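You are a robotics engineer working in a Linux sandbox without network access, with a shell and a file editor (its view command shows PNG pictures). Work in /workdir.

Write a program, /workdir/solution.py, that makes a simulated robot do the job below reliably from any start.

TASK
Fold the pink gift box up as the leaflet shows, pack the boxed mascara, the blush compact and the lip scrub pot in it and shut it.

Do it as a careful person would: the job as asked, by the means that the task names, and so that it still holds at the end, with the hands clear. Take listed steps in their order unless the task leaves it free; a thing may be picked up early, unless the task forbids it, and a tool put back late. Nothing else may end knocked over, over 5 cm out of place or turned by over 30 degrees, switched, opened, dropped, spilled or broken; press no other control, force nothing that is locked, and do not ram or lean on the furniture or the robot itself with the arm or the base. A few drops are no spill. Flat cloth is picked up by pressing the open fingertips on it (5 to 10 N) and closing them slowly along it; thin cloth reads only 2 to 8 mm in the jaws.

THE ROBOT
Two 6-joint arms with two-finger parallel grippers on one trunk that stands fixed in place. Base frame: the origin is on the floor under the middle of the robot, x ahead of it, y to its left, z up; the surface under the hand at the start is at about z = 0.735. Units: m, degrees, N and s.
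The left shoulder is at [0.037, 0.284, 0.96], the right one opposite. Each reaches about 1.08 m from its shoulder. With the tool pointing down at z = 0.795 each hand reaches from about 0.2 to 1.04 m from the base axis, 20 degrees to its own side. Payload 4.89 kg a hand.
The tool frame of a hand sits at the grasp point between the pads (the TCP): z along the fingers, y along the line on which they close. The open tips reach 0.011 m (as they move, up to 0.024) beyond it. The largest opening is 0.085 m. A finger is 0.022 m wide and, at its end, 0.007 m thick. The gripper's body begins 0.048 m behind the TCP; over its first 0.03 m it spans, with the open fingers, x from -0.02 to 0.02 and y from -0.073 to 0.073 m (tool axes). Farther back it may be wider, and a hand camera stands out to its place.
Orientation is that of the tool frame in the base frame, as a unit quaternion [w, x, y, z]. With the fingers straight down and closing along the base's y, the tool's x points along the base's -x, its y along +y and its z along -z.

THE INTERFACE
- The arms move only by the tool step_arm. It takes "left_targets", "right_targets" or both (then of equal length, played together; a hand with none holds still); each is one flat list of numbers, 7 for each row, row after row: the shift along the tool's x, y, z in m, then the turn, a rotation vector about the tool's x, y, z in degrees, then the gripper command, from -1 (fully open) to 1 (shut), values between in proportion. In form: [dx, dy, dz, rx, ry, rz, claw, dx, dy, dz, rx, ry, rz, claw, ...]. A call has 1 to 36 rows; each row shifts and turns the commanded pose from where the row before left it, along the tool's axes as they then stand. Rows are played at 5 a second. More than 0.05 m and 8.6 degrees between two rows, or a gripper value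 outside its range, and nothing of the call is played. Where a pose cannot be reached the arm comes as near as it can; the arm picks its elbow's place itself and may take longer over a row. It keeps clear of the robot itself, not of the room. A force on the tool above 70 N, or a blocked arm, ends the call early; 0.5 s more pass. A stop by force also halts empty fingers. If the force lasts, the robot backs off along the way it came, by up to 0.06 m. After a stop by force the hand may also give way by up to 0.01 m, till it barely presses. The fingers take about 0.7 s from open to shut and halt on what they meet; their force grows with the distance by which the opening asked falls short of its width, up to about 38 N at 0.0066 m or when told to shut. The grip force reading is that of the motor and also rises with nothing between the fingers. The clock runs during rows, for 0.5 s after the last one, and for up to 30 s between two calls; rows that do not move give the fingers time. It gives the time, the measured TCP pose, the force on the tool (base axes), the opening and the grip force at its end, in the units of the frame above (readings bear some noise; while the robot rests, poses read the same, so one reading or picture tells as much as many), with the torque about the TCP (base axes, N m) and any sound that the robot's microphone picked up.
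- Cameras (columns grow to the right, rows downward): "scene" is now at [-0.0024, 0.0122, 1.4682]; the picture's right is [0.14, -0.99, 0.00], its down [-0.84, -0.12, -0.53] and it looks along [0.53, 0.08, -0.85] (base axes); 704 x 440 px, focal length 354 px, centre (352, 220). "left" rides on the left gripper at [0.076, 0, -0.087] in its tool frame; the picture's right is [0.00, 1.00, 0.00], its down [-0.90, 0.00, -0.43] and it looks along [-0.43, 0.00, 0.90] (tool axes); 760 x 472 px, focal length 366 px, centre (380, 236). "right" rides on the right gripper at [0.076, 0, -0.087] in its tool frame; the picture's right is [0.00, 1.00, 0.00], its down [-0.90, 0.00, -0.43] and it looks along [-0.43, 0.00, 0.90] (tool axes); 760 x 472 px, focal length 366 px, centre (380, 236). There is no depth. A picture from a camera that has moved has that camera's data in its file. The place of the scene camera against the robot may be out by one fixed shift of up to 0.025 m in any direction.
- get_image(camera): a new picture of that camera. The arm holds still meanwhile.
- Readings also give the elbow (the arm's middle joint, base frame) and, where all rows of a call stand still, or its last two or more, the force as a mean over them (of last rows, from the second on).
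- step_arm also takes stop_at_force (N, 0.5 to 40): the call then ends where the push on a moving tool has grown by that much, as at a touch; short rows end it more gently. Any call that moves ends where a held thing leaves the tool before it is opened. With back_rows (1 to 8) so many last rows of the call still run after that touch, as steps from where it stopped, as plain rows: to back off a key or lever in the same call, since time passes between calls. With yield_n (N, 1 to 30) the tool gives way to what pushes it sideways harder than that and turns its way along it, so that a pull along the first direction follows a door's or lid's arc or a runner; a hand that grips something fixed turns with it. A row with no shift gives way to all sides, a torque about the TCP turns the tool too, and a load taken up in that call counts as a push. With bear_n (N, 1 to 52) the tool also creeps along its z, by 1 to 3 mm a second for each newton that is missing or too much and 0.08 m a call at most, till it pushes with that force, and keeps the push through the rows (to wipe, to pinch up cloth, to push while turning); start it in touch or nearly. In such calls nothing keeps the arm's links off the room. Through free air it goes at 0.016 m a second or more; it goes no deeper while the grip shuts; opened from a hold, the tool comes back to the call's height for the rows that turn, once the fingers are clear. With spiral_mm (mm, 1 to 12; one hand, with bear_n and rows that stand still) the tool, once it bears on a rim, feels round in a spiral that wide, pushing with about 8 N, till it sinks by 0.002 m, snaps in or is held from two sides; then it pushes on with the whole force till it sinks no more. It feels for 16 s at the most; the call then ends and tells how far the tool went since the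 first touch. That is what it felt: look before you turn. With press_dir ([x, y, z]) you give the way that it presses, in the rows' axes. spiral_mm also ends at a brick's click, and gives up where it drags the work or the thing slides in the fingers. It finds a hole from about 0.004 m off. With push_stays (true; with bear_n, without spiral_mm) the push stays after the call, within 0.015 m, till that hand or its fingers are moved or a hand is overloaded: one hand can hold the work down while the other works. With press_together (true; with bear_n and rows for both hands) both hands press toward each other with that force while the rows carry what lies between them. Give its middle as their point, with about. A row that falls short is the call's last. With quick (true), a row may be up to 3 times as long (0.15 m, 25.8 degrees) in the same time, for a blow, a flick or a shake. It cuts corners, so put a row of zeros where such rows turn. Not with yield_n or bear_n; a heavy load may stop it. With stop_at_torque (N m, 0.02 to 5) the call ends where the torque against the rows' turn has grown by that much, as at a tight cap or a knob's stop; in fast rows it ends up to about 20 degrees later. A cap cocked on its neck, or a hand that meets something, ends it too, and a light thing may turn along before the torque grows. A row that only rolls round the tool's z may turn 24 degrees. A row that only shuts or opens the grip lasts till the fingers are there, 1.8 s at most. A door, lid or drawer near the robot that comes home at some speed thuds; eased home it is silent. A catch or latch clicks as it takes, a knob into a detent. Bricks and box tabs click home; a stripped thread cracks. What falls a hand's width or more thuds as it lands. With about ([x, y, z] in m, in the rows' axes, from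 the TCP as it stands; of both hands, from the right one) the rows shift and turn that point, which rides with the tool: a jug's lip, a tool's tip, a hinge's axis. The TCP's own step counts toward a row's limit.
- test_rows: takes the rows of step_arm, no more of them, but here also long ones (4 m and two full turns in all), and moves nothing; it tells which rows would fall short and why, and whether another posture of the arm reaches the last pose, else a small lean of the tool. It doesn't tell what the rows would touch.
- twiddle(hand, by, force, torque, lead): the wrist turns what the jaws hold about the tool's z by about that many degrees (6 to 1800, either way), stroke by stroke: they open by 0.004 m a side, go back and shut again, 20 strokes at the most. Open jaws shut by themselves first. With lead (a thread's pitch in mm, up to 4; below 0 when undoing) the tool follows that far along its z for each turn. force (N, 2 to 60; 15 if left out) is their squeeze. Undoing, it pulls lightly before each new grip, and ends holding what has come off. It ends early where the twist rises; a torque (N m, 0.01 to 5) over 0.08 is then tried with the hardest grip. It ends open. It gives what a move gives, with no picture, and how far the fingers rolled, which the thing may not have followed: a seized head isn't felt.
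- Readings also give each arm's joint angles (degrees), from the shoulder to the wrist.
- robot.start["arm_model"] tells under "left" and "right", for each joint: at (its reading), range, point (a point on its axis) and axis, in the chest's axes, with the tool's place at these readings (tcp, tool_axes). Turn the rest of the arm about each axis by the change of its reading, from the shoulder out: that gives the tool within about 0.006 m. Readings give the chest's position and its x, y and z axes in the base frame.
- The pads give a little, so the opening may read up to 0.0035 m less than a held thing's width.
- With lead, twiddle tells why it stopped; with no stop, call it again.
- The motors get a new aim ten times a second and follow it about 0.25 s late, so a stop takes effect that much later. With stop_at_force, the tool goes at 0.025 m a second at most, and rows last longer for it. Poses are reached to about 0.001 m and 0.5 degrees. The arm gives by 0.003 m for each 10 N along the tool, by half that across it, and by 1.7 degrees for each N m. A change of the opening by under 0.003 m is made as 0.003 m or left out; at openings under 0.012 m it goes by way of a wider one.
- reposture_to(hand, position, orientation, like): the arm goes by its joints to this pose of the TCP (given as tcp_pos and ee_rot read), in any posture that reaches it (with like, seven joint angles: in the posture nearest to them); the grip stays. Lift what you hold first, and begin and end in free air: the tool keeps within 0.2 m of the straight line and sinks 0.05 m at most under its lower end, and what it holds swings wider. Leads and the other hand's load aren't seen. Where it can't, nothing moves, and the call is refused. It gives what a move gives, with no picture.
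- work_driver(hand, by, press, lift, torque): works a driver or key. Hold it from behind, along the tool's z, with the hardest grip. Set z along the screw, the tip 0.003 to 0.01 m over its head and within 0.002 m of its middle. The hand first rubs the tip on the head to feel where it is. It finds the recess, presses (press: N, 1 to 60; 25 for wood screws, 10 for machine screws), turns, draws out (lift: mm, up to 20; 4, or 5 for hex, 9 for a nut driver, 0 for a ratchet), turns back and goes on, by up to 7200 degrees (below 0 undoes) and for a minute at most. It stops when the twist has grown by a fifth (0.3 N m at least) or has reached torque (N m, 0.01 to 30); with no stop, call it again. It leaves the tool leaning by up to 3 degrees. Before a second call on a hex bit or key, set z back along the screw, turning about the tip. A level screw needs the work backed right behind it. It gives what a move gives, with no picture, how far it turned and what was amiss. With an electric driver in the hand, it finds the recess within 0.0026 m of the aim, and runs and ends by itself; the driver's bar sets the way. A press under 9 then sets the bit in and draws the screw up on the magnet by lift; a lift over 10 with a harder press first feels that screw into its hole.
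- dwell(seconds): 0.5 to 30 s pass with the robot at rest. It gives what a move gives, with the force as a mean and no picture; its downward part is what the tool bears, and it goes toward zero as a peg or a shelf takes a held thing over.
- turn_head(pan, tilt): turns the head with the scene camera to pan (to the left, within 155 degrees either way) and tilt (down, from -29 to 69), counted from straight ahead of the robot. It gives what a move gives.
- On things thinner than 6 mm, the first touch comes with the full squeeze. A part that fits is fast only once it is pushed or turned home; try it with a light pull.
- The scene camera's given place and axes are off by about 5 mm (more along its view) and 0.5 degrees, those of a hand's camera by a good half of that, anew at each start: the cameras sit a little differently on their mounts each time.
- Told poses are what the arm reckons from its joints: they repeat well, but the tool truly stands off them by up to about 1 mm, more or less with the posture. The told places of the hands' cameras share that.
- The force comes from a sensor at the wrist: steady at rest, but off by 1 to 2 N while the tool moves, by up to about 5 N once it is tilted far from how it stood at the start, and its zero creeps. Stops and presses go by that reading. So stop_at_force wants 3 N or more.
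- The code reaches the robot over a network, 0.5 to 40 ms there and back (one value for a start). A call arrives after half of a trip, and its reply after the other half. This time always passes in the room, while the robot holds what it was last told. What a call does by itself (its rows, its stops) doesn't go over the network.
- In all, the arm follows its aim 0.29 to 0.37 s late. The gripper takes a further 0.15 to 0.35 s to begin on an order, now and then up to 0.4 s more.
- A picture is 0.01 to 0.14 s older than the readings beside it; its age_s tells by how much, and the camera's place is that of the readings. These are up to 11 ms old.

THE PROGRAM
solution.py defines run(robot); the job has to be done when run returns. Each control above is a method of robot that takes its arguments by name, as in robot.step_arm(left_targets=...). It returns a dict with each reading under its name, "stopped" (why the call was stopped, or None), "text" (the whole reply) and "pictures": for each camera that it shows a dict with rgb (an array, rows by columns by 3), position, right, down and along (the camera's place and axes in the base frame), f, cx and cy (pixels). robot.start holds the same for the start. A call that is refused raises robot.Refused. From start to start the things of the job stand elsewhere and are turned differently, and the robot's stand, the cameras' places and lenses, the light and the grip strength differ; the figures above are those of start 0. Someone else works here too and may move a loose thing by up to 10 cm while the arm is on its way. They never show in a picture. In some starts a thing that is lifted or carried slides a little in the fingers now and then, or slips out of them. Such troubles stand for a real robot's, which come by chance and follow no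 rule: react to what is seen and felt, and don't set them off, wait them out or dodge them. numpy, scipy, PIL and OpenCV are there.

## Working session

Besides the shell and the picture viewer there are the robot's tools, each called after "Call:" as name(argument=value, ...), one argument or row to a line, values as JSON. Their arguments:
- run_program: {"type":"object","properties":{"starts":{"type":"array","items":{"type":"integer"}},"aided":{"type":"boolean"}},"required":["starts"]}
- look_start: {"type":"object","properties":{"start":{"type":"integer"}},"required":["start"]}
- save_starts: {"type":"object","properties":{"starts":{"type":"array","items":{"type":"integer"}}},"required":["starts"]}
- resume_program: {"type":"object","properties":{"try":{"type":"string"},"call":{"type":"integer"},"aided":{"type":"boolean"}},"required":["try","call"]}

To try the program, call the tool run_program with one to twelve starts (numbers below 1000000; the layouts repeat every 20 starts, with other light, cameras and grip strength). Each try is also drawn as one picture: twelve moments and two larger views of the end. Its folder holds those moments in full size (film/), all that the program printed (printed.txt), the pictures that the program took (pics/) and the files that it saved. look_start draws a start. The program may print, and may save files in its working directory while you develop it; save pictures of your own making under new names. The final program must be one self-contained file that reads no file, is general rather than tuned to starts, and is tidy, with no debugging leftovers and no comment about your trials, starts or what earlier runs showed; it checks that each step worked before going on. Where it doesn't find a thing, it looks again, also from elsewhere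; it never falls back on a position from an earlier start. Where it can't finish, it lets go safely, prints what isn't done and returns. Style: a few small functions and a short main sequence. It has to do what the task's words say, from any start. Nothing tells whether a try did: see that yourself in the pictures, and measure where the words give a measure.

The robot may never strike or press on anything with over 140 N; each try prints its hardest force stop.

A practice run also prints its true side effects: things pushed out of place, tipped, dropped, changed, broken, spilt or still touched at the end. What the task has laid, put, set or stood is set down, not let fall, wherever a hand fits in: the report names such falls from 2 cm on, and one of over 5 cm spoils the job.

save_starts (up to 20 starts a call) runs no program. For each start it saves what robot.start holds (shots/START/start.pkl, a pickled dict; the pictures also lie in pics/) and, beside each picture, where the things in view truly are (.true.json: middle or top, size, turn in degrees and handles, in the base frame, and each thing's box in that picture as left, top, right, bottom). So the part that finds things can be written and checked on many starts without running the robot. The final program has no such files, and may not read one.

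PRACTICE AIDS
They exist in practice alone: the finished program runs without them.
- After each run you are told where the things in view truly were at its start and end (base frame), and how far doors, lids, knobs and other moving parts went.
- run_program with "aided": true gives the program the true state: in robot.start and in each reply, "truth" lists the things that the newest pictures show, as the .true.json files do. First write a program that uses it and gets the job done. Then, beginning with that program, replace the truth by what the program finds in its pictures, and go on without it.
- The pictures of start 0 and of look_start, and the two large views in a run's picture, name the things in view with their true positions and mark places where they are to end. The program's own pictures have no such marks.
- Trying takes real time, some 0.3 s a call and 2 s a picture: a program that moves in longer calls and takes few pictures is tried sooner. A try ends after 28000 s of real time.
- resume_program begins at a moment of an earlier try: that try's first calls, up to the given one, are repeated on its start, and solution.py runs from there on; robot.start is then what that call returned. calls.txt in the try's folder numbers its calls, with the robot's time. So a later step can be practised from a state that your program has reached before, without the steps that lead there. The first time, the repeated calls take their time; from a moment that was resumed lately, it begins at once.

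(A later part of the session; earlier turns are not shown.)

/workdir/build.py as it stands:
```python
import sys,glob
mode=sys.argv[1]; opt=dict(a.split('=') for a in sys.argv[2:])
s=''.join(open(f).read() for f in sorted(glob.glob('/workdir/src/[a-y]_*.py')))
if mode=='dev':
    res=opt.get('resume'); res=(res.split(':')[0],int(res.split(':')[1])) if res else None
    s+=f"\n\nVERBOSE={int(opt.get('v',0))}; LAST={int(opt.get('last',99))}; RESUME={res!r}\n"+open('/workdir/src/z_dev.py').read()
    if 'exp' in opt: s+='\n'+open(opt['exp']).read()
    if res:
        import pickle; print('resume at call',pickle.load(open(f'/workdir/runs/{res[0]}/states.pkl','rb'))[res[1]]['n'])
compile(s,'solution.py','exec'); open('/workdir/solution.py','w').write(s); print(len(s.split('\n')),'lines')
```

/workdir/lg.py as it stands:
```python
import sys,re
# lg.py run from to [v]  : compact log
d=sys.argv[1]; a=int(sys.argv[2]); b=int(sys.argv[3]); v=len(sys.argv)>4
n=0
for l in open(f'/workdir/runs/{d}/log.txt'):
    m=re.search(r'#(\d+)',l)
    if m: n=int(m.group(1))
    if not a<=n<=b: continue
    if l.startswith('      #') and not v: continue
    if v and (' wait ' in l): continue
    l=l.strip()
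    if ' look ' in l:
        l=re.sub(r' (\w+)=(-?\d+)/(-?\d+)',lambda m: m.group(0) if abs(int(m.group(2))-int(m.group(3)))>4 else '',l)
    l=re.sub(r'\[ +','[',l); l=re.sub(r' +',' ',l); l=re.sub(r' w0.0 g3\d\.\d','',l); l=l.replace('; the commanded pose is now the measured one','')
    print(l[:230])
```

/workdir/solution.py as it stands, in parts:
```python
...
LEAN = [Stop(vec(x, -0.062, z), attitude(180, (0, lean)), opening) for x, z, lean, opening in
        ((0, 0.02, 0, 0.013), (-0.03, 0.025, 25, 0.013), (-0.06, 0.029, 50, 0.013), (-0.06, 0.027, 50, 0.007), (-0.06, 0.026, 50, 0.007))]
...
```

Call:
resume_program(
  try="088_start301",
  call=533,
  aided=true,
)

```text
start 301: the program ran to its end; ended at 1061 s after 71 calls; force stops 0; side effects: gift is still touched; picture: runs/094_start301/film.png
truly, at the start (base frame, m): pink gift box middle [0.518, 0.07, 0.736], turned 4.0 degrees; boxed mascara middle [0.63, -0.332, 0.749], turned -130.0 degrees; pink gift box inside top [0.518, 0.071, 0.738], turned 4.0 degrees; blush compact middle [0.585, -0.27, 0.748], turned -147.0 degrees; lip scrub pot middle [0.514, -0.235, 0.749], turned -126.0 degrees; gift box leaflet middle [0.777, 0.146, 0.868], turned -86.0 degrees; pink gift box right side middle [0.626, 0.078, 0.736], turned to -0.0 degrees (shut 90.0, open 0.0); pink gift box right back ear middle [0.619, 0.168, 0.736], turned to 0.0 degrees (shut 90.0, open 0.0); pink gift box right front ear middle [0.633, -0.015, 0.736], turned to -0.0 degrees (shut 90.0, open 0.0); pink gift box back wall middle [0.511, 0.161, 0.736], turned to -0.0 degrees (shut 90.0, open 0.0); pink gift box front wall middle [0.525, -0.021, 0.736], turned to -0.0 degrees (shut 90.0, open 0.0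); pink gift box wall top middle [0.527, -0.049, 0.736], turned to -0.0 degrees (shut 90.0, open 0.0); pink gift box inner wall middle [0.529, -0.077, 0.736], turned to -0.0 degrees (shut 90.0, open 0.0); pink gift box left side middle [0.409, 0.062, 0.736], turned to -0.0 degrees (shut 90.0, open 0.0); pink gift box right lid wing middle [0.602, 0.257, 0.736], turned to 0.0 degrees (shut 90.0, open 0.0); pink gift box lid middle [0.505, 0.246, 0.736], turned to -0.0 degrees (shut 90.0, open 0.0)
truly, at the end (base frame, m): pink gift box middle [0.485, 0.111, 0.736], turned 1.0 degrees; boxed mascara middle [0.63, -0.332, 0.749], turned -130.0 degrees; pink gift box inside top [0.485, 0.112, 0.738], turned 1.0 degrees; blush compact middle [0.585, -0.27, 0.748], turned -147.0 degrees; lip scrub pot middle [0.514, -0.235, 0.749], turned -126.0 degrees; pink gift box back wall middle [0.484, 0.202, 0.737], turned to 0.3 degrees (shut 90.0, open 0.0); pink gift box left back ear middle [0.428, 0.172, 0.761], turned to 92.2 degrees (shut 90.0, open 0.0); pink gift box right back ear middle [0.541, 0.175, 0.761], turned to 89.8 degrees (shut 90.0, open 0.0); pink gift box left side middle [0.401, 0.11, 0.761], turned to 89.6 degrees (shut 90.0, open 0.0); pink gift box right side middle [0.569, 0.112, 0.761], turned to 89.6 degrees (shut 90.0, open 0.0); pink gift box lid middle [0.483, 0.288, 0.737], turned to -0.2 degrees (shut 90.0, open 0.0); pink gift box inner wall middle [0.486, 0.051, 0.762], turned to 94.6 degrees (shut 90.0, open 0.0); pink gift box wall top middle [0.486, 0.047, 0.786], turned to 84.5 degrees (shut 90.0, open 0.0); pink gift box front wall middle [0.486, 0.044, 0.761], turned to 89.4 degrees (shut 90.0, open 0.0); pink gift box left front ear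 middle [0.431, 0.047, 0.761], turned to 89.6 degrees (shut 90.0, open 0.0); pink gift box right front ear middle [0.541, 0.048, 0.761], turned to 89.6 degrees (shut 90.0, open 0.0)
truly, parts that move: pink gift box right side turns from 90 (shut) to 0 (open) degrees: -0 at the start, -0 to 89.6 on the way, 89.6 at the end; pink gift box right back ear turns from 90 (shut) to 0 (open) degrees: 0 at the start, 0 to 89.9 on the way, 89.8 at the end; pink gift box right front ear turns from 90 (shut) to 0 (open) degrees: -0 at the start, -0 to 90.2 on the way, 89.6 at the end; pink gift box back wall turns from 90 (shut) to 0 (open) degrees: -0 at the start, -0 to 0.9 on the way, 0.3 at the end; pink gift box front wall turns from 90 (shut) to 0 (open) degrees: -0 at the start, -0 to 90.6 on the way, 89.4 at the end; pink gift box wall top turns from 90 (shut) to 0 (open) degrees: -0 at the start, -0 to 85.9 on the way, 84.5 at the end; pink gift box inner wall turns from 90 (shut) to 0 (open) degrees: -0 at the start, -0 to 131.7 on the way, 94.6 at the end; pink gift box left side turns from 90 (shut) to 0 (open) degrees: -0 at the start, -0 to 89.6 on the way, 89.6 at the end
```

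```bash
cd /workdir; R=$(ls runs | tail -1); python lg.py $R 0 9999 v | cut -c1-200; cat runs/$R/printed.txt
```

```text
#536 948s look r (0.483,0.111,0.9) a=0.93/406 err(-1.6,-0.3,0.1) IW=22 WT=11
#564 996s look r front wall (0.483,0.110,1.0) a=0.72/340 err(-1.6,-0.7,0.2) IW=101/72 WT=78/33
False
#565 r move [9.5 -109.8 160. ] F[-1.7 0.5 -1.1] w0.0 g25.0 RS=89 LS=89 RFE=89 LFE=89 RBE=90 LBE=92 FW=52 WT=33 IW=72
#567 999s look r (0.483,0.110,0.9) a=0.90/268 err(-1.7,-0.9,0.2) IW=57/72 LFE=95/89 WT=50/33
#569 r move [1.1 -100.4 52.9] F[-0.9 0.7 -1.8] w0.07 g0.0
#570 r move [0.9 -40.5 58.5] F[-0.6 -2.1 -0.7] w0.0704 g0.9 FW=86
#571 r move [0.9 -52.9 57.1] F[-1.8 -0.1 -3.1] w0.0408 g1.0 LFE=90
#572 r move [0.7 -49.4 42. ] F[-1.4 -1.6 0.7] w0.0444 g1.4
#573 r move [0.8 -48.6 33.2] F[0.1 -2.4 0.7] w0.0428 g1.4 WT=36 IW=82
#574 r move [0.9 -50.9 25.1] F[-0.6 0.1 0.3] w0.0376 g1.0 FW=84 WT=41 IW=94
#575 r move [0.8 -52.5 17.9] F[-1.2 0.8 1.5] w0.0312 g1.3 FW=87 WT=43 IW=104
#576 r move [0.5 -55.1 11.5] F[-1. 2.2 0.6] w0.0252 g0.1 FW=89 WT=46 IW=112
#577 r move [0.6 -61.8 10.9] F[1.8 -6. -1.3] w0.01 g16.7 FW=91 WT=56 IW=122
#578 r move [0.7 -61.5 11.9] F[-1.2 -0.3 -7.7] w0.0108 g31.3
#579 r move [0.9 -61.5 12.5] F[-1.6 6. -9.4] w0.0112 g30.3
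#580 r move [1. -61.6 12.7] F[-1.6 5.4 -9. ] w0.0112 g31.0
#581 r move [0.8 -62.5 13. ] F[-1.9 -2.3 -3.9] w0.0092 g29.4 WT=59
#582 r move [0.7 -62.4 12.3] F[-0.5 -2. -0.7] w0.0096 g6.0 IW=120
#583 r move [0.7 -60.6 19.7] F[-1.8 3.6 -2.2] w0.0136 g1.7 WT=49 IW=122
#584 r move [-28.2 -60.9 26. ] F[0.8 3.9 -0.1] w0.0136 g1.7
#585 r move [-58.1 -60.5 29.5] F[-0.2 3.8 -1.3] w0.0136 g2.0
#586 r move [-58.1 -61.7 28.5] F[-0.7 -0.5 4.4] w0.0104 g11.3 WT=54
#587 r move [-58.1 -62.1 28.2] F[-1.1 -2.4 6.4] w0.01 g9.9 WT=57
#588 r press [-57.8 -62.2 24.9] F[-3.4 -2.6 11.5] w0.0096 g6.0 WT=60 IW=119
#589 r press [-56.8 -62.4 20. ] F[-4.7 -3.9 20.9] w0.0092 g5.8 WT=64 IW=115
#590 > heard: click, click
#590 r press [-55.6 -62.4 14.5] F[-5.8 -5. 30.9] w0.0096 g7.1 WT=81 IW=100
#591 r move [-54.4 -59.9 13.3] F[-3.9 -0.4 24.8] w0.0352 g0.0 RFE=90
#592 r move [-58.8 -61.5 49.9] F[-1.8 0.6 -0.9] w0.0352 g0.1
#593 r move [-58.5 -61.7 110.3] F[-1.5 1.7 -1.4] w0.0352 g0.0
#594 r move [9.8 -110.5 160.6] F[-0.8 0.6 -1.4] w0.0 g25.4
#596 1048s look r front wall (0.484,0.110,1.0) a=0.93/284 err(-1.3,-0.3,0.2) LFE=95/90
#597 r move [-0.5 -61.3 61.8] F[-1.7 0.3 -0.2] w0.0 g24.8
#598 r press [-0.9 -61.3 52.9] F[-5.4 0.3 9.8] w0.0 g21.4
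#599 r press [-0.8 -60.5 52.2] F[-8.5 -1.2 24. ] w0.0 g21.0 WT=86 IW=95
#600 r move [-0.7 -61.9 63.1] F[-1.2 0.6 -1.5] w0.0 g25.1
#601 r move [-0.8 -61.6 110. ] F[-0.6 0.3 -1.1] w0.0 g24.3
#602 r move [9.9 -109.9 160.3] F[-1.3 0.7 -1.4] w0.0 g24.6
#604 1061s look r front wall (0.484,0.111,1.0) a=0.92/288 err(-1.0,-0.3,0.2) IW=101/95 WT=78/84
```

```bash
cd /workdir
python build.py final; cp solution.py final_095.py; cp -r src src_bak11; python -m pyflakes solution.py 2>&1 | head; diff final_082.py solution.py
```

```text
1314 lines
python3.13: No module named pyflakes
18a19
> TRUNK_FRONT = 0.16
623c624,625
<         self.box, self.around, self.places, self.edge_error = Box(0.45, 0.2, 0), None, {}, 0.0
---
>         self.box, self.around, self.places = Box(0.45, 0.2, 0), None, {}
>         self.edge_error = self.more_reach = 0.0
634c636
<         """Repeat an attempt until it tells of success, and back off after any trouble."""
---
>         """Repeat an attempt until it tells of success; back off after any trouble, and spare more reach if that was short."""
637a640
>                     self.more_reach = 0.0
640a644
>                 self.more_reach += 0.005 * isinstance(trouble, OutOfReach)
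674c678
<         """By how much the card or the fingertips would come too near to other things or the table's edge."""
---
>         """By how much the card or the fingertips would come too near to other things, the trunk or the table's edge."""
676c680
<         return max(0, 0.02 - self.around.clearance(rim).min(), self.around.edge - 0.025 - rim[:, 0].min(),
---
>         return max(0, 0.02 - self.around.clearance(rim).min(), TRUNK_FRONT + 0.02 - rim[:, 0].min(),
696c700
<             spare = 0.004 if here else 0.009
---
>             spare = self.more_reach + (0.004 if here else 0.009)
722c726
<         """Press on the card with both hands and slide it to the goal; they go further, as the card lags."""
---
>         """Press on the card with both hands and slide it up to 0.15 toward the goal; they go further, as the card lags."""
723a728
>         way *= 0.15 / max(np.hypot(*way[:2]), 0.15)
733c738
<         box.put(*goal.pose)
---
>         box.put(*box.pose + way)
955c960
<         job.secure(job.left, grip, [see, *approach, *sweep[::2]], force)
---
>         job.secure(job.left, grip, [see, *approach, *sweep[::2], *back[::2]], force)
992a998,1000
> # A wall that sprang back has too weak a fold at its top: the hand leans along it, so that its palm bears on that top.
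> LEAN = [Stop(vec(x, -0.062, z), attitude(180, (0, lean)), opening) for x, z, lean, opening in
>         ((0, 0.02, 0, 0.013), (-0.03, 0.025, 25, 0.013), (-0.06, 0.029, 50, 0.013), (-0.06, 0.027, 50, 0.007), (-0.06, 0.026, 50, 0.007))]
996c1004
<     """Follow a way along the front wall unless it jams, then drag the inner wall down until its tabs click."""
---
>     """Follow a way along the front wall unless it jams, then push the inner wall down until its tabs click."""
1029,1030c1037,1039
<     job.secure(job.left, ON_BASE_ASIDE, [SEE_FRONT, *RAISE, *ROLL, *SQUEEZE])
<     wall, frame = box.angles["front wall"], Frame(*box.world(-outward * Y)[:2], box.pose[2])
---
>     wall = box.angles["front wall"]
>     way = RAISE + ROLL + SQUEEZE if wall < 30 else STRADDLE + ROLL + SQUEEZE + LEAN if wall < 70 else SQUEEZE
>     job.secure(job.left, ON_BASE_ASIDE, [SEE_FRONT, *way])
1032c1041
<         follow_wall(hand, frame, (RAISE + ROLL if wall < 30 else STRADDLE + ROLL if wall < 70 else []) + SQUEEZE)
---
>         follow_wall(hand, Frame(*box.world(-outward * Y)[:2], box.pose[2]), way)
1096,1097c1105,1106
<         path = over_fold_path(PANELS[name], FROM_FRONT, -0.01 * Y, 0.026, 172)
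<         stand_up(job, job.left, ON_LID, SEE_LID, name, path, {name: 98}, 90)
---
>         path = over_fold_path(PANELS[name], FROM_FRONT, -0.01 * Y, 0.026, 163)
>         stand_up(job, job.left, ON_LID, SEE_LID, name, path, {name: 94}, 88)
```

Call:
run_program(
  starts=[401,405,407,410,412,414,416,418,409,413,404,408],
)

```text
start 401: the program ran to its end; ended at 1063 s after 601 calls; force stops 0; side effects: none; picture: runs/095_start401/film.png
truly, at the start (base frame, m): pink gift box middle [0.518, 0.07, 0.736], turned 4.0 degrees; boxed mascara middle [0.63, -0.332, 0.749], turned -130.0 degrees; pink gift box inside top [0.518, 0.071, 0.738], turned 4.0 degrees; blush compact middle [0.585, -0.27, 0.748], turned -147.0 degrees; lip scrub pot middle [0.514, -0.235, 0.749], turned -126.0 degrees; pink gift box right side middle [0.626, 0.078, 0.736], turned to -0.0 degrees (shut 90.0, open 0.0); gift box leaflet middle [0.777, 0.146, 0.868], turned -86.0 degrees; pink gift box front wall middle [0.525, -0.021, 0.736], turned to -0.0 degrees (shut 90.0, open 0.0); pink gift box back wall middle [0.511, 0.161, 0.736], turned to -0.0 degrees (shut 90.0, open 0.0); pink gift box right front ear middle [0.633, -0.015, 0.736], turned to -0.0 degrees (shut 90.0, open 0.0); pink gift box wall top middle [0.527, -0.049, 0.736], turned to -0.0 degrees (shut 90.0, open 0.0); pink gift box right back ear middle [0.619, 0.168, 0.736], turned to 0.0 degrees (shut 90.0, open 0.0); pink gift box inner wall middle [0.529, -0.077, 0.736], turned to -0.0 degrees (shut 90.0, open 0.0); pink gift box left side middle [0.409, 0.062, 0.736], turned to -0.0 degrees (shut 90.0, open 0.0); spares tray middle [0.575, -0.277, 0.743], turned -135.0 degrees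; pink gift box left front ear middle [0.416, -0.031, 0.736], turned to -0.0 degrees (shut 90.0, open 0.0)
truly, at the end (base frame, m): pink gift box middle [0.497, 0.084, 0.736], turned 2.0 degrees; pink gift box inside top [0.497, 0.085, 0.738], turned 2.0 degrees; pink gift box lid middle [0.497, 0.091, 0.785], turned to 92.8 degrees (shut 90.0, open 0.0); pink gift box back wall middle [0.494, 0.151, 0.761], turned to 87.5 degrees (shut 90.0, open 0.0); pink gift box wall top middle [0.499, 0.02, 0.785], turned to 92.1 degrees (shut 90.0, open 0.0); pink gift box right back ear middle [0.551, 0.149, 0.761], turned to 89.4 degrees (shut 90.0, open 0.0); pink gift box right lid wing middle [0.574, 0.091, 0.767], turned to 96.7 degrees (shut 90.0, open 0.0); pink gift box right side middle [0.581, 0.087, 0.761], turned to 90.1 degrees (shut 90.0, open 0.0); pink gift box left back ear middle [0.438, 0.145, 0.761], turned to 89.8 degrees (shut 90.0, open 0.0); pink gift box lid flap middle [0.499, 0.029, 0.765], turned to 86.8 degrees (shut 90.0, open 0.0); pink gift box left lid wing middle [0.418, 0.085, 0.767], turned to 91.7 degrees (shut 90.0, open 0.0); pink gift box inner wall middle [0.499, 0.024, 0.761], turned to 87.1 degrees (shut 90.0, open 0.0); pink gift box front wall middle [0.499, 0.017, 0.761], turned to 89.4 degrees (shut 90.0, open 0.0); pink gift box left side middle [0.413, 0.081, 0.761], turned to 90.1 degrees (shut 90.0, open 0.0); pink gift box right front ear middle [0.554, 0.022, 0.761], turned to 89.6 degrees (shut 90.0, open 0.0); pink gift box left front ear middle [0.444, 0.019, 0.761], turned to 89.6 degrees (shut 90.0, open 0.0)
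truly, parts that move: pink gift box right side turns from 90 (shut) to 0 (open) degrees: -0 at the start, -0 to 160.2 on the way, 90.1 at the end; pink gift box front wall turns from 90 (shut) to 0 (open) degrees: -0 at the start, -0 to 90.6 on the way, 89.4 at the end; pink gift box back wall turns from 90 (shut) to 0 (open) degrees: -0 at the start, -0 to 90.5 on the way, 87.5 at the end; pink gift box right front ear turns from 90 (shut) to 0 (open) degrees: -0 at the start, -76.6 to 151.5 on the way, 89.6 at the end; pink gift box wall top turns from 90 (shut) to 0 (open) degrees: -0 at the start, -0 to 97.9 on the way, 92.1 at the end; pink gift box right back ear turns from 90 (shut) to 0 (open) degrees: 0 at the start, -76.6 to 151.6 on the way, 89.4 at the end; pink gift box inner wall turns from 90 (shut) to 0 (open) degrees: -0 at the start, -0 to 109.3 on the way, 87.1 at the end; pink gift box left side turns from 90 (shut) to 0 (open) degrees: -0 at the start, -0 to 160.2 on the way, 90.1 at the end

start 405: the program ran to its end; ended at 1079 s after 616 calls; force stops 0; side effects: none; picture: runs/095_start405/film.png
truly, at the start (base frame, m): pink gift box middle [0.477, 0.245, 0.736], turned 11.0 degrees; boxed mascara middle [0.583, -0.146, 0.749], turned -67.0 degrees; pink gift box inside top [0.476, 0.246, 0.738], turned 11.0 degrees; blush compact middle [0.507, -0.158, 0.748], turned -84.0 degrees; lip scrub pot middle [0.444, -0.205, 0.749], turned -63.0 degrees; gift box leaflet middle [0.791, 0.2, 0.868], turned -98.0 degrees; spares tray middle [0.509, -0.17, 0.743], turned -72.0 degrees; pink gift box right side middle [0.583, 0.266, 0.736], turned to -0.0 degrees (shut 90.0, open 0.0); pink gift box right front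 ear middle [0.601, 0.175, 0.736], turned to -0.0 degrees (shut 90.0, open 0.0); pink gift box right back ear middle [0.566, 0.355, 0.736], turned to 0.0 degrees (shut 90.0, open 0.0); pink gift box front wall middle [0.494, 0.155, 0.736], turned to -0.0 degrees (shut 90.0, open 0.0); pink gift box right lid wing middle [0.538, 0.44, 0.736], turned to 0.0 degrees (shut 90.0, open 0.0); pink gift box back wall middle [0.459, 0.334, 0.736], turned to -0.0 degrees (shut 90.0, open 0.0); pink gift box wall top middle [0.5, 0.128, 0.736], turned to -0.0 degrees (shut 90.0, open 0.0); pink gift box inner wall middle [0.505, 0.101, 0.736], turned to 0.0 degrees (shut 90.0, open 0.0); pink gift box lid middle [0.442, 0.419, 0.736], turned to -0.0 degrees (shut 90.0, open 0.0)
truly, at the end (base frame, m): pink gift box middle [0.483, 0.206, 0.736], turned 1.0 degrees; pink gift box inside top [0.483, 0.207, 0.738], turned 1.0 degrees; pink gift box lid middle [0.483, 0.213, 0.785], turned to 93.3 degrees (shut 90.0, open 0.0); pink gift box wall top middle [0.485, 0.142, 0.785], turned to 91.8 degrees (shut 90.0, open 0.0); pink gift box back wall middle [0.481, 0.273, 0.761], turned to 87.5 degrees (shut 90.0, open 0.0); pink gift box right back ear middle [0.537, 0.27, 0.76], turned to 90.5 degrees (shut 90.0, open 0.0); pink gift box right lid wing middle [0.562, 0.212, 0.766], turned to 92.4 degrees (shut 90.0, open 0.0); pink gift box right side middle [0.567, 0.208, 0.761], turned to 91.5 degrees (shut 90.0, open 0.0); pink gift box left back ear middle [0.425, 0.267, 0.761], turned to 90.1 degrees (shut 90.0, open 0.0); pink gift box lid flap middle [0.485, 0.15, 0.764], turned to 86.4 degrees (shut 90.0, open 0.0); pink gift box left lid wing middle [0.404, 0.208, 0.766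], turned to 91.2 degrees (shut 90.0, open 0.0); pink gift box inner wall middle [0.485, 0.146, 0.761], turned to 87.4 degrees (shut 90.0, open 0.0); pink gift box front wall middle [0.485, 0.139, 0.761], turned to 89.4 degrees (shut 90.0, open 0.0); pink gift box left side middle [0.399, 0.204, 0.761], turned to 90.2 degrees (shut 90.0, open 0.0); pink gift box right front ear middle [0.539, 0.144, 0.76], turned to 89.6 degrees (shut 90.0, open 0.0); pink gift box left front ear middle [0.43, 0.141, 0.761], turned to 89.6 degrees (shut 90.0, open 0.0)
truly, parts that move: pink gift box right side turns from 90 (shut) to 0 (open) degrees: -0 at the start, -0 to 160.3 on the way, 91.5 at the end; pink gift box right front ear turns from 90 (shut) to 0 (open) degrees: -0 at the start, -76.9 to 150.5 on the way, 89.6 at the end; pink gift box right back ear turns from 90 (shut) to 0 (open) degrees: 0 at the start, -76.8 to 155.2 on the way, 90.5 at the end; pink gift box front wall turns from 90 (shut) to 0 (open) degrees: -0 at the start, -0 to 90.6 on the way, 89.4 at the end; pink gift box right lid wing turns from 90 (shut) to 0 (open) degrees: 0 at the start, 0 to 155.7 on the way, 92.4 at the end; pink gift box back wall turns from 90 (shut) to 0 (open) degrees: -0 at the start, -0 to 90.5 on the way, 87.5 at the end; pink gift box wall top turns from 90 (shut) to 0 (open) degrees: -0 at the start, -0 to 98.3 on the way, 91.8 at the end; pink gift box inner wall turns from 90 (shut) to 0 (open) degrees: 0 at the start, 0 to 108.9 on the way, 87.4 at the end

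start 407: the program ran to its end; ended at 1255 s after 784 calls; force stops 0; side effects: spare blush was dropped, not set down; blush compact was let fall 6 cm into its place; picture: runs/095_start407/film.png
truly, at the start (base frame, m): pink gift box middle [0.433, 0.191, 0.736], turned 12.0 degrees; boxed mascara middle [0.433, -0.228, 0.749], turned -130.0 degrees; pink gift box inside top [0.433, 0.193, 0.738], turned 12.0 degrees; blush compact middle [0.388, -0.166, 0.748], turned -147.0 degrees; lip scrub pot middle [0.318, -0.131, 0.749], turned -126.0 degrees; gift box leaflet middle [0.668, 0.203, 0.868], turned -84.0 degrees; pink gift box right front ear middle [0.558, 0.122, 0.736], turned to -0.0 degrees (shut 90.0, open 0.0); pink gift box right side middle [0.54, 0.213, 0.736], turned to -0.0 degrees (shut 90.0, open 0.0); pink gift box front wall middle [0.452, 0.102, 0.736], turned to -0.0 degrees (shut 90.0, open 0.0); pink gift box wall top middle [0.457, 0.074, 0.736], turned to -0.0 degrees (shut 90.0, open 0.0); pink gift box inner wall middle [0.463, 0.047, 0.736], turned to 0.0 degrees (shut 90.0, open 0.0); pink gift box right back ear middle [0.521, 0.302, 0.736], turned to 0.0 degrees (shut 90.0, open 0.0); pink gift box back wall middle [0.415, 0.28, 0.736], turned to -0.0 degrees (shut 90.0, open 0.0); pink gift box left front ear middle [0.346, 0.079, 0.736], turned to -0.0 degrees (shut 90.0, open 0.0); pink gift box left side middle [0.327, 0.169, 0.736], turned to -0.0 degrees (shut 90.0, open 0.0); pink gift box right lid wing middle [0.493, 0.387, 0.736], turned to 0.0 degrees (shut 90.0, open 0.0)
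truly, at the end (base frame, m): pink gift box middle [0.393, 0.156, 0.736], turned 4.0 degrees; boxed mascara middle [0.393, 0.192, 0.748], turned -176.0 degrees; pink gift box inside top [0.393, 0.158, 0.738], turned 4.0 degrees; blush compact middle [0.377, 0.074, 0.761], turned 145.0 degrees; lip scrub pot middle [0.433, 0.146, 0.749], turned -136.0 degrees; pink gift box wall top middle [0.397, 0.092, 0.786], turned to 89.6 degrees (shut 90.0, open 0.0); pink gift box front wall middle [0.398, 0.089, 0.761], turned to 89.4 degrees (shut 90.0, open 0.0); pink gift box inner wall middle [0.397, 0.096, 0.761], turned to 89.6 degrees (shut 90.0, open 0.0); pink gift box left front ear middle [0.343, 0.089, 0.761], turned to 89.6 degrees (shut 90.0, open 0.0); pink gift box right front ear middle [0.452, 0.096, 0.761], turned to 89.6 degrees (shut 90.0, open 0.0); pink gift box left side middle [0.309, 0.15, 0.761], turned to 90.0 degrees (shut 90.0, open 0.0); pink gift box right side middle [0.477, 0.161, 0.761], turned to 89.9 degrees (shut 90.0, open 0.0); pink gift box lid flap middle [0.381, 0.338, 0.87], turned to 78.2 degrees (shut 90.0, open 0.0); pink gift box left back ear middle [0.333, 0.214, 0.761], turned to 92.1 degrees (shut 90.0, open 0.0); pink gift box right back ear middle [0.445, 0.223, 0.761], turned to 89.4 degrees (shut 90.0, open 0.0); pink gift box back wall middle [0.388, 0.241, 0.753], turned to 42.5 degrees (shut 90.0, open 0.0)
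truly, parts that move: pink gift box right front ear turns from 90 (shut) to 0 (open) degrees: -0 at the start, -77.2 to 151.3 on the way, 89.6 at the end; pink gift box right side turns from 90 (shut) to 0 (open) degrees: -0 at the start, -0 to 160.4 on the way, 89.9 at the end; pink gift box front wall turns from 90 (shut) to 0 (open) degrees: -0 at the start, -0 to 90.6 on the way, 89.4 at the end; pink gift box wall top turns from 90 (shut) to 0 (open) degrees: -0 at the start, -0 to 97.3 on the way, 89.6 at the end; pink gift box inner wall turns from 90 (shut) to 0 (open) degrees: 0 at the start, 0 to 108.5 on the way, 89.6 at the end; pink gift box right back ear turns from 90 (shut) to 0 (open) degrees: 0 at the start, -77.1 to 151.6 on the way, 89.4 at the end; pink gift box back wall turns from 90 (shut) to 0 (open) degrees: -0 at the start, -0 to 90.5 on the way, 42.5 at the end; pink gift box left front ear turns from 90 (shut) to 0 (open) degrees: -0 at the start, -76.9 to 151.2 on the way, 89.6 at the end
packing the blush compact: stopped in row 15 (right hand): the held thing left the tool; the commanded pose is now the measured one
packing the blush compact: the blush compact is not between the fingers
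packing the blush compact: the blush compact is not between the fingers
packing the blush compact: the blush compact is not between the fingers
packing the lip scrub pot: the lip scrub pot is not between the fingers
packing the blush compact: the blush compact is not between the fingers
packing the blush compact: the blush compact is not between the fingers
packing the blush compact: the blush compact is not between the fingers
packing the blush compact: the blush compact is not between the fingers
Stopped: packing the blush compact did not work. Not done: packing, shutting the lid.

start 410: the program ran to its end; ended at 1033 s after 554 calls; force stops 0; side effects: none; picture: runs/095_start410/film.png
truly, at the start (base frame, m): pink gift box middle [0.476, 0.203, 0.736], turned 20.0 degrees; boxed mascara middle [0.41, -0.176, 0.749], turned 130.0 degrees; pink gift box inside top [0.476, 0.205, 0.738], turned 20.0 degrees; blush compact middle [0.479, -0.142, 0.748], turned 113.0 degrees; lip scrub pot middle [0.525, -0.078, 0.749], turned 134.0 degrees; pink gift box right back ear middle [0.547, 0.325, 0.736], turned to 0.0 degrees (shut 90.0, open 0.0); pink gift box back wall middle [0.445, 0.289, 0.736], turned to -0.0 degrees (shut 90.0, open 0.0); pink gift box right lid wing middle [0.507, 0.406, 0.736], turned to 0.0 degrees (shut 90.0, open 0.0); pink gift box right side middle [0.578, 0.24, 0.736], turned to -0.0 degrees (shut 90.0, open 0.0); gift box leaflet middle [0.75, 0.297, 0.868], turned -76.0 degrees; pink gift box lid middle [0.416, 0.37, 0.736], turned to -0.0 degrees (shut 90.0, open 0.0); pink gift box right front ear middle [0.61, 0.153, 0.736], turned to -0.0 degrees (shut 90.0, open 0.0); pink gift box lid flap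 middle [0.388, 0.446, 0.736], turned to 0.0 degrees (shut 90.0, open 0.0); pink gift box left back ear middle [0.343, 0.251, 0.736], turned to 0.0 degrees (shut 90.0, open 0.0); pink gift box front wall middle [0.508, 0.117, 0.736], turned to -0.0 degrees (shut 90.0, open 0.0); pink gift box left lid wing middle [0.323, 0.339, 0.736], turned to 0.0 degrees (shut 90.0, open 0.0)
truly, at the end (base frame, m): pink gift box middle [0.453, 0.223, 0.736], turned 2.0 degrees; pink gift box inside top [0.452, 0.225, 0.738], turned 2.0 degrees; pink gift box lid middle [0.452, 0.23, 0.785], turned to 93.3 degrees (shut 90.0, open 0.0); pink gift box back wall middle [0.45, 0.291, 0.761], turned to 87.5 degrees (shut 90.0, open 0.0); pink gift box wall top middle [0.455, 0.159, 0.785], turned to 93.9 degrees (shut 90.0, open 0.0); pink gift box right back ear middle [0.506, 0.288, 0.761], turned to 89.5 degrees (shut 90.0, open 0.0); pink gift box right lid wing middle [0.531, 0.23, 0.766], turned to 92.2 degrees (shut 90.0, open 0.0); pink gift box right side middle [0.536, 0.226, 0.761], turned to 90.7 degrees (shut 90.0, open 0.0); pink gift box left back ear middle [0.394, 0.284, 0.761], turned to 89.4 degrees (shut 90.0, open 0.0); pink gift box lid flap middle [0.454, 0.168, 0.764], turned to 86.4 degrees (shut 90.0, open 0.0); pink gift box left lid wing middle [0.374, 0.225, 0.766], turned to 92.9 degrees (shut 90.0, open 0.0); pink gift box inner wall middle [0.455, 0.163, 0.761], turned to 85.3 degrees (shut 90.0, open 0.0); pink gift box front wall middle [0.455, 0.156, 0.761], turned to 89.4 degrees (shut 90.0, open 0.0); pink gift box right front ear middle [0.509, 0.161, 0.761], turned to 89.6 degrees (shut 90.0, open 0.0); pink gift box left side middle [0.369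, 0.22, 0.761], turned to 90.0 degrees (shut 90.0, open 0.0); pink gift box left front ear middle [0.4, 0.158, 0.761], turned to 89.6 degrees (shut 90.0, open 0.0)
truly, parts that move: pink gift box right back ear turns from 90 (shut) to 0 (open) degrees: 0 at the start, -76.6 to 153.5 on the way, 89.5 at the end; pink gift box back wall turns from 90 (shut) to 0 (open) degrees: -0 at the start, -0 to 90.5 on the way, 87.5 at the end; pink gift box right lid wing turns from 90 (shut) to 0 (open) degrees: 0 at the start, 0 to 155.4 on the way, 92.2 at the end; pink gift box right side turns from 90 (shut) to 0 (open) degrees: -0 at the start, -0 to 160.3 on the way, 90.7 at the end; pink gift box lid turns from 90 (shut) to 0 (open) degrees: -0 at the start, -0.9 to 93.3 on the way, 93.3 at the end; pink gift box right front ear turns from 90 (shut) to 0 (open) degrees: -0 at the start, -76.7 to 155.4 on the way, 89.6 at the end; pink gift box lid flap turns from 90 (shut) to 0 (open) degrees: 0 at the start, -3.2 to 134 on the way, 86.4 at the end; pink gift box left back ear turns from 90 (shut) to 0 (open) degrees: 0 at the start, -77 to 150.8 on the way, 89.4 at the end

start 412: the program ran to its end; ended at 1079 s after 597 calls; force stops 0; side effects: none; picture: runs/095_start412/film.png
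truly, at the start (base frame, m): pink gift box middle [0.443, 0.194, 0.736], turned 20.0 degrees; boxed mascara middle [0.308, -0.165, 0.749], turned 67.0 degrees; pink gift box inside top [0.442, 0.196, 0.738], turned 20.0 degrees; blush compact middle [0.369, -0.211, 0.748], turned 50.0 degrees; lip scrub pot middle [0.447, -0.223, 0.749], turned 71.0 degrees; gift box leaflet middle [0.722, 0.109, 0.868], turned -82.0 degrees; pink gift box right side middle [0.545, 0.231, 0.736], turned to -0.0 degrees (shut 90.0, open 0.0); pink gift box right back ear middle [0.514, 0.317, 0.736], turned to 0.0 degrees (shut 90.0, open 0.0); pink gift box right front ear middle [0.577, 0.144, 0.736], turned to -0.0 degrees (shut 90.0, open 0.0); pink gift box back wall middle [0.412, 0.28, 0.736], turned to -0.0 degrees (shut 90.0, open 0.0); pink gift box right lid wing middle [0.473, 0.397, 0.736], turned to 0.0 degrees (shut 90.0, open 0.0); pink gift box front wall middle [0.474, 0.109, 0.736], turned to -0.0 degrees (shut 90.0, open 0.0); spares tray middle [0.377, -0.202, 0.743], turned 62.0 degrees; pink gift box wall top middle [0.484, 0.082, 0.736], turned to -0.0 degrees (shut 90.0, open 0.0); pink gift box inner wall middle [0.493, 0.057, 0.736], turned to -0.0 degrees (shut 90.0, open 0.0); pink gift box lid middle [0.383, 0.361, 0.736], turned to -0.0 degrees (shut 90.0, open 0.0)
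truly, at the end (base frame, m): pink gift box middle [0.444, 0.204, 0.736], turned 2.0 degrees; pink gift box inside top [0.444, 0.206, 0.738], turned 2.0 degrees; pink gift box lid middle [0.444, 0.211, 0.785], turned to 92.8 degrees (shut 90.0, open 0.0); pink gift box back wall middle [0.442, 0.272, 0.761], turned to 87.4 degrees (shut 90.0, open 0.0); pink gift box wall top middle [0.446, 0.14, 0.785], turned to 93.9 degrees (shut 90.0, open 0.0); pink gift box right back ear middle [0.498, 0.269, 0.76], turned to 89.5 degrees (shut 90.0, open 0.0); pink gift box right lid wing middle [0.522, 0.21, 0.767], turned to 95.3 degrees (shut 90.0, open 0.0); pink gift box left back ear middle [0.386, 0.266, 0.761], turned to 89.5 degrees (shut 90.0, open 0.0); pink gift box right side middle [0.527, 0.206, 0.761], turned to 91.5 degrees (shut 90.0, open 0.0); pink gift box lid flap middle [0.446, 0.149, 0.765], turned to 86.9 degrees (shut 90.0, open 0.0); pink gift box left lid wing middle [0.365, 0.206, 0.767], turned to 92.7 degrees (shut 90.0, open 0.0); pink gift box inner wall middle [0.446, 0.144, 0.761], turned to 85.3 degrees (shut 90.0, open 0.0); pink gift box front wall middle [0.446, 0.137, 0.761], turned to 89.4 degrees (shut 90.0, open 0.0); pink gift box left side middle [0.36, 0.202, 0.761], turned to 90.0 degrees (shut 90.0, open 0.0); pink gift box right front ear middle [0.5, 0.142, 0.76], turned to 89.6 degrees (shut 90.0, open 0.0); pink gift box left front ear middle [0.391, 0.139, 0.761], turned to 89.6 degrees (shut 90.0, open 0.0)
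truly, parts that move: pink gift box right side turns from 90 (shut) to 0 (open) degrees: -0 at the start, -0 to 160.2 on the way, 91.5 at the end; pink gift box right back ear turns from 90 (shut) to 0 (open) degrees: 0 at the start, -76.5 to 151.2 on the way, 89.5 at the end; pink gift box right front ear turns from 90 (shut) to 0 (open) degrees: -0 at the start, -76.6 to 152.6 on the way, 89.6 at the end; pink gift box back wall turns from 90 (shut) to 0 (open) degrees: -0 at the start, -0 to 90.5 on the way, 87.4 at the end; pink gift box right lid wing turns from 90 (shut) to 0 (open) degrees: 0 at the start, 0 to 160.6 on the way, 95.3 at the end; pink gift box front wall turns from 90 (shut) to 0 (open) degrees: -0 at the start, -0 to 90.6 on the way, 89.4 at the end; pink gift box wall top turns from 90 (shut) to 0 (open) degrees: -0 at the start, -0 to 97.7 on the way, 93.9 at the end; pink gift box inner wall turns from 90 (shut) to 0 (open) degrees: -0 at the start, -0 to 108.5 on the way, 85.3 at the end

start 414: the program ran to its end; ended at 1101 s after 614 calls; force stops 0; side effects: none; picture: runs/095_start414/film.png
truly, at the start (base frame, m): pink gift box middle [0.458, 0.189, 0.736], turned -13.0 degrees; boxed mascara middle [0.463, -0.273, 0.749], turned -160.0 degrees; pink gift box inside top [0.459, 0.191, 0.738], turned -13.0 degrees; blush compact middle [0.455, -0.196, 0.748], turned -177.0 degrees; lip scrub pot middle [0.411, -0.131, 0.749], turned -156.0 degrees; spares tray middle [0.443, -0.197, 0.743], turned -165.0 degrees; pink gift box right side middle [0.564, 0.165, 0.736], turned to -0.0 degrees (shut 90.0, open 0.0); pink gift box back wall middle [0.479, 0.278, 0.736], turned to -0.0 degrees (shut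 90.0, open 0.0); pink gift box right back ear middle [0.584, 0.253, 0.736], turned to 0.0 degrees (shut 90.0, open 0.0); pink gift box front wall middle [0.438, 0.1, 0.736], turned to -0.0 degrees (shut 90.0, open 0.0); pink gift box right front ear middle [0.543, 0.075, 0.736], turned to -0.0 degrees (shut 90.0, open 0.0); pink gift box right lid wing middle [0.594, 0.343, 0.736], turned to 0.0 degrees (shut 90.0, open 0.0); pink gift box lid middle [0.498, 0.362, 0.736], turned to -0.0 degrees (shut 90.0, open 0.0); gift box leaflet middle [0.781, 0.144, 0.868], turned -78.0 degrees; pink gift box wall top middle [0.431, 0.073, 0.736], turned to -0.0 degrees (shut 90.0, open 0.0); pink gift box left side middle [0.352, 0.214, 0.736], turned to -0.0 degrees (shut 90.0, open 0.0)
truly, at the end (base frame, m): pink gift box middle [0.468, 0.196, 0.736], turned 1.0 degrees; pink gift box inside top [0.468, 0.198, 0.738], turned 1.0 degrees; pink gift box lid middle [0.468, 0.203, 0.785], turned to 93.4 degrees (shut 90.0, open 0.0); pink gift box back wall middle [0.468, 0.264, 0.761], turned to 87.5 degrees (shut 90.0, open 0.0); pink gift box wall top middle [0.469, 0.132, 0.785], turned to 91.8 degrees (shut 90.0, open 0.0); pink gift box right back ear middle [0.524, 0.26, 0.761], turned to 89.4 degrees (shut 90.0, open 0.0); pink gift box right lid wing middle [0.546, 0.201, 0.766], turned to 95.6 degrees (shut 90.0, open 0.0); pink gift box left back ear middle [0.411, 0.259, 0.761], turned to 89.5 degrees (shut 90.0, open 0.0); pink gift box right side middle [0.552, 0.197, 0.761], turned to 90.0 degrees (shut 90.0, open 0.0); pink gift box left lid wing middle [0.39, 0.199, 0.766], turned to 93.4 degrees (shut 90.0, open 0.0); pink gift box lid flap middle [0.469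, 0.141, 0.764], turned to 86.3 degrees (shut 90.0, open 0.0); pink gift box inner wall middle [0.469, 0.136, 0.761], turned to 87.4 degrees (shut 90.0, open 0.0); pink gift box left side middle [0.385, 0.195, 0.761], turned to 90.0 degrees (shut 90.0, open 0.0); pink gift box front wall middle [0.469, 0.129, 0.761], turned to 89.4 degrees (shut 90.0, open 0.0); pink gift box right front ear middle [0.524, 0.133, 0.761], turned to 89.6 degrees (shut 90.0, open 0.0); pink gift box left front ear middle [0.415, 0.132, 0.761], turned to 89.6 degrees (shut 90.0, open 0.0)
truly, parts that move: pink gift box right side turns from 90 (shut) to 0 (open) degrees: -0 at the start, -0 to 160.3 on the way, 90 at the end; pink gift box back wall turns from 90 (shut) to 0 (open) degrees: -0 at the start, -0 to 90.5 on the way, 87.5 at the end; pink gift box right back ear turns from 90 (shut) to 0 (open) degrees: 0 at the start, -76.7 to 151.2 on the way, 89.4 at the end; pink gift box front wall turns from 90 (shut) to 0 (open) degrees: -0 at the start, -0 to 90.6 on the way, 89.4 at the end; pink gift box right front ear turns from 90 (shut) to 0 (open) degrees: -0 at the start, -76.8 to 150.5 on the way, 89.6 at the end; pink gift box right lid wing turns from 90 (shut) to 0 (open) degrees: 0 at the start, 0 to 161.6 on the way, 95.6 at the end; pink gift box lid turns from 90 (shut) to 0 (open) degrees: -0 at the start, -1.4 to 93.4 on the way, 93.4 at the end; pink gift box wall top turns from 90 (shut) to 0 (open) degrees: -0 at the start, -0 to 97.3 on the way, 91.8 at the end
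packing the blush compact: stopped in row 17 (right hand): the held thing left the tool; the commanded pose is now the measured one
packing the blush compact: the blush compact is not between the fingers

start 416: the program ran to its end; ended at 1244 s after 733 calls; force stops 0; side effects: none; picture: runs/095_start416/film.png
truly, at the start (base frame, m): pink gift box middle [0.422, 0.222, 0.736], turned -18.0 degrees; boxed mascara middle [0.433, -0.187, 0.749], turned 154.0 degrees; pink gift box inside top [0.423, 0.224, 0.738], turned -18.0 degrees; blush compact middle [0.482, -0.128, 0.748], turned 137.0 degrees; lip scrub pot middle [0.498, -0.051, 0.749], turned 158.0 degrees; gift box leaflet middle [0.695, 0.286, 0.868], turned -104.0 degrees; pink gift box right lid wing middle [0.571, 0.364, 0.736], turned to 0.0 degrees (shut 90.0, open 0.0); spares tray middle [0.473, -0.12, 0.743], turned 149.0 degrees; pink gift box right back ear middle [0.554, 0.275, 0.736], turned to 0.0 degrees (shut 90.0, open 0.0); pink gift box lid middle [0.477, 0.391, 0.736], turned to -0.0 degrees (shut 90.0, open 0.0); pink gift box lid flap middle [0.502, 0.468, 0.736], turned to 0.0 degrees (shut 90.0, open 0.0); pink gift box back wall middle [0.451, 0.309, 0.736], turned to -0.0 degrees (shut 90.0, open 0.0); pink gift box right side middle [0.526, 0.189, 0.736], turned to -0.0 degrees (shut 90.0, open 0.0); pink gift box left lid wing middle [0.385, 0.424, 0.736], turned to 0.0 degrees (shut 90.0, open 0.0); pink gift box right front ear middle [0.497, 0.101, 0.736], turned to -0.0 degrees (shut 90.0, open 0.0); pink gift box left back ear middle [0.347, 0.342, 0.736], turned to 0.0 degrees (shut 90.0, open 0.0)
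truly, at the end (base frame, m): pink gift box middle [0.454, 0.223, 0.736], turned 2.0 degrees; pink gift box inside top [0.454, 0.225, 0.738], turned 2.0 degrees; pink gift box lid middle [0.454, 0.23, 0.785], turned to 92.6 degrees (shut 90.0, open 0.0); pink gift box back wall middle [0.452, 0.291, 0.761], turned to 87.4 degrees (shut 90.0, open 0.0); pink gift box wall top middle [0.456, 0.16, 0.785], turned to 93.1 degrees (shut 90.0, open 0.0); pink gift box right back ear middle [0.508, 0.288, 0.76], turned to 89.5 degrees (shut 90.0, open 0.0); pink gift box right lid wing middle [0.533, 0.23, 0.767], turned to 92.9 degrees (shut 90.0, open 0.0); pink gift box left back ear middle [0.396, 0.285, 0.761], turned to 89.4 degrees (shut 90.0, open 0.0); pink gift box right side middle [0.538, 0.225, 0.761], turned to 91.5 degrees (shut 90.0, open 0.0); pink gift box lid flap middle [0.456, 0.168, 0.765], turned to 87.0 degrees (shut 90.0, open 0.0); pink gift box left lid wing middle [0.376, 0.225, 0.767], turned to 93.0 degrees (shut 90.0, open 0.0); pink gift box inner wall middle [0.456, 0.163, 0.761], turned to 86.0 degrees (shut 90.0, open 0.0); pink gift box left side middle [0.37, 0.221, 0.761], turned to 90.0 degrees (shut 90.0, open 0.0); pink gift box front wall middle [0.456, 0.156, 0.761], turned to 89.4 degrees (shut 90.0, open 0.0); pink gift box right front ear middle [0.51, 0.161, 0.76], turned to 89.6 degrees (shut 90.0, open 0.0); pink gift box left front ear middle [0.401, 0.158, 0.761], turned to 89.6 degrees (shut 90.0, open 0.0)
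truly, parts that move: pink gift box right lid wing turns from 90 (shut) to 0 (open) degrees: 0 at the start, 0 to 156.5 on the way, 92.9 at the end; pink gift box right back ear turns from 90 (shut) to 0 (open) degrees: 0 at the start, -76.6 to 151.2 on the way, 89.5 at the end; pink gift box lid turns from 90 (shut) to 0 (open) degrees: -0 at the start, -0.8 to 92.6 on the way, 92.6 at the end; pink gift box lid flap turns from 90 (shut) to 0 (open) degrees: 0 at the start, -2.5 to 133.1 on the way, 87 at the end; pink gift box back wall turns from 90 (shut) to 0 (open) degrees: -0 at the start, -0 to 90.5 on the way, 87.4 at the end; pink gift box right side turns from 90 (shut) to 0 (open) degrees: -0 at the start, -0 to 160.2 on the way, 91.5 at the end; pink gift box left lid wing turns from 90 (shut) to 0 (open) degrees: 0 at the start, 0 to 156.8 on the way, 93 at the end; pink gift box right front ear turns from 90 (shut) to 0 (open) degrees: -0 at the start, -76.6 to 152 on the way, 89.6 at the end

start 418: the program ran to its end; ended at 1097 s after 635 calls; force stops 0; side effects: none; picture: runs/095_start418/film.png
truly, at the start (base frame, m): pink gift box middle [0.496, 0.207, 0.736], turned 5.0 degrees; boxed mascara middle [0.405, -0.169, 0.749], turned 135.0 degrees; pink gift box inside top [0.495, 0.209, 0.738], turned 5.0 degrees; blush compact middle [0.471, -0.129, 0.748], turned 118.0 degrees; lip scrub pot middle [0.511, -0.061, 0.749], turned 139.0 degrees; gift box leaflet middle [0.803, 0.21, 0.868], turned -101.0 degrees; pink gift box right back ear middle [0.596, 0.306, 0.736], turned to 0.0 degrees (shut 90.0, open 0.0); pink gift box right side middle [0.604, 0.216, 0.736], turned to -0.0 degrees (shut 90.0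, open 0.0); pink gift box right lid wing middle [0.578, 0.395, 0.736], turned to 0.0 degrees (shut 90.0, open 0.0); pink gift box right front ear middle [0.611, 0.124, 0.736], turned to -0.0 degrees (shut 90.0, open 0.0); pink gift box back wall middle [0.488, 0.298, 0.736], turned to -0.0 degrees (shut 90.0, open 0.0); spares tray middle [0.465, -0.118, 0.743], turned 130.0 degrees; pink gift box lid middle [0.481, 0.384, 0.736], turned to -0.0 degrees (shut 90.0, open 0.0); pink gift box front wall middle [0.503, 0.116, 0.736], turned to -0.0 degrees (shut 90.0, open 0.0); pink gift box wall top middle [0.505, 0.088, 0.736], turned to -0.0 degrees (shut 90.0, open 0.0); pink gift box lid flap middle [0.474, 0.465, 0.736], turned to 0.0 degrees (shut 90.0, open 0.0)
truly, at the end (base frame, m): pink gift box middle [0.534, 0.166, 0.736], turned 1.0 degrees; pink gift box inside top [0.534, 0.168, 0.738], turned 1.0 degrees; pink gift box lid middle [0.534, 0.174, 0.785], turned to 92.7 degrees (shut 90.0, open 0.0); pink gift box back wall middle [0.533, 0.234, 0.761], turned to 87.5 degrees (shut 90.0, open 0.0); pink gift box wall top middle [0.535, 0.103, 0.785], turned to 92.7 degrees (shut 90.0, open 0.0); pink gift box right back ear middle [0.589, 0.23, 0.76], turned to 90.2 degrees (shut 90.0, open 0.0); pink gift box right lid wing middle [0.613, 0.172, 0.767], turned to 91.8 degrees (shut 90.0, open 0.0); pink gift box right side middle [0.618, 0.168, 0.761], turned to 91.5 degrees (shut 90.0, open 0.0); pink gift box left back ear middle [0.477, 0.229, 0.761], turned to 89.7 degrees (shut 90.0, open 0.0); pink gift box lid flap middle [0.535, 0.111, 0.765], turned to 86.9 degrees (shut 90.0, open 0.0); pink gift box left lid wing middle [0.456, 0.169,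 0.767], turned to 94.2 degrees (shut 90.0, open 0.0); pink gift box inner wall middle [0.535, 0.107, 0.761], turned to 86.5 degrees (shut 90.0, open 0.0); pink gift box front wall middle [0.535, 0.1, 0.761], turned to 89.4 degrees (shut 90.0, open 0.0); pink gift box left side middle [0.45, 0.165, 0.761], turned to 90.0 degrees (shut 90.0, open 0.0); pink gift box right front ear middle [0.589, 0.104, 0.76], turned to 89.6 degrees (shut 90.0, open 0.0); pink gift box left front ear middle [0.481, 0.102, 0.761], turned to 89.6 degrees (shut 90.0, open 0.0)
truly, parts that move: pink gift box right back ear turns from 90 (shut) to 0 (open) degrees: 0 at the start, -76.9 to 153.3 on the way, 90.2 at the end; pink gift box right side turns from 90 (shut) to 0 (open) degrees: -0 at the start, -0 to 160.3 on the way, 91.5 at the end; pink gift box right lid wing turns from 90 (shut) to 0 (open) degrees: 0 at the start, 0 to 154.7 on the way, 91.8 at the end; pink gift box right front ear turns from 90 (shut) to 0 (open) degrees: -0 at the start, -76.9 to 150.7 on the way, 89.6 at the end; pink gift box back wall turns from 90 (shut) to 0 (open) degrees: -0 at the start, -0 to 90.5 on the way, 87.5 at the end; pink gift box lid turns from 90 (shut) to 0 (open) degrees: -0 at the start, -0.8 to 94.5 on the way, 92.7 at the end; pink gift box front wall turns from 90 (shut) to 0 (open) degrees: -0 at the start, -0 to 90.6 on the way, 89.4 at the end; pink gift box wall top turns from 90 (shut) to 0 (open) degrees: -0 at the start, -0 to 97.6 on the way, 92.7 at the end

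start 409: the program ran to its end; ended at 1449 s after 815 calls; force stops 0; side effects: none; picture: runs/095_start409/film.png
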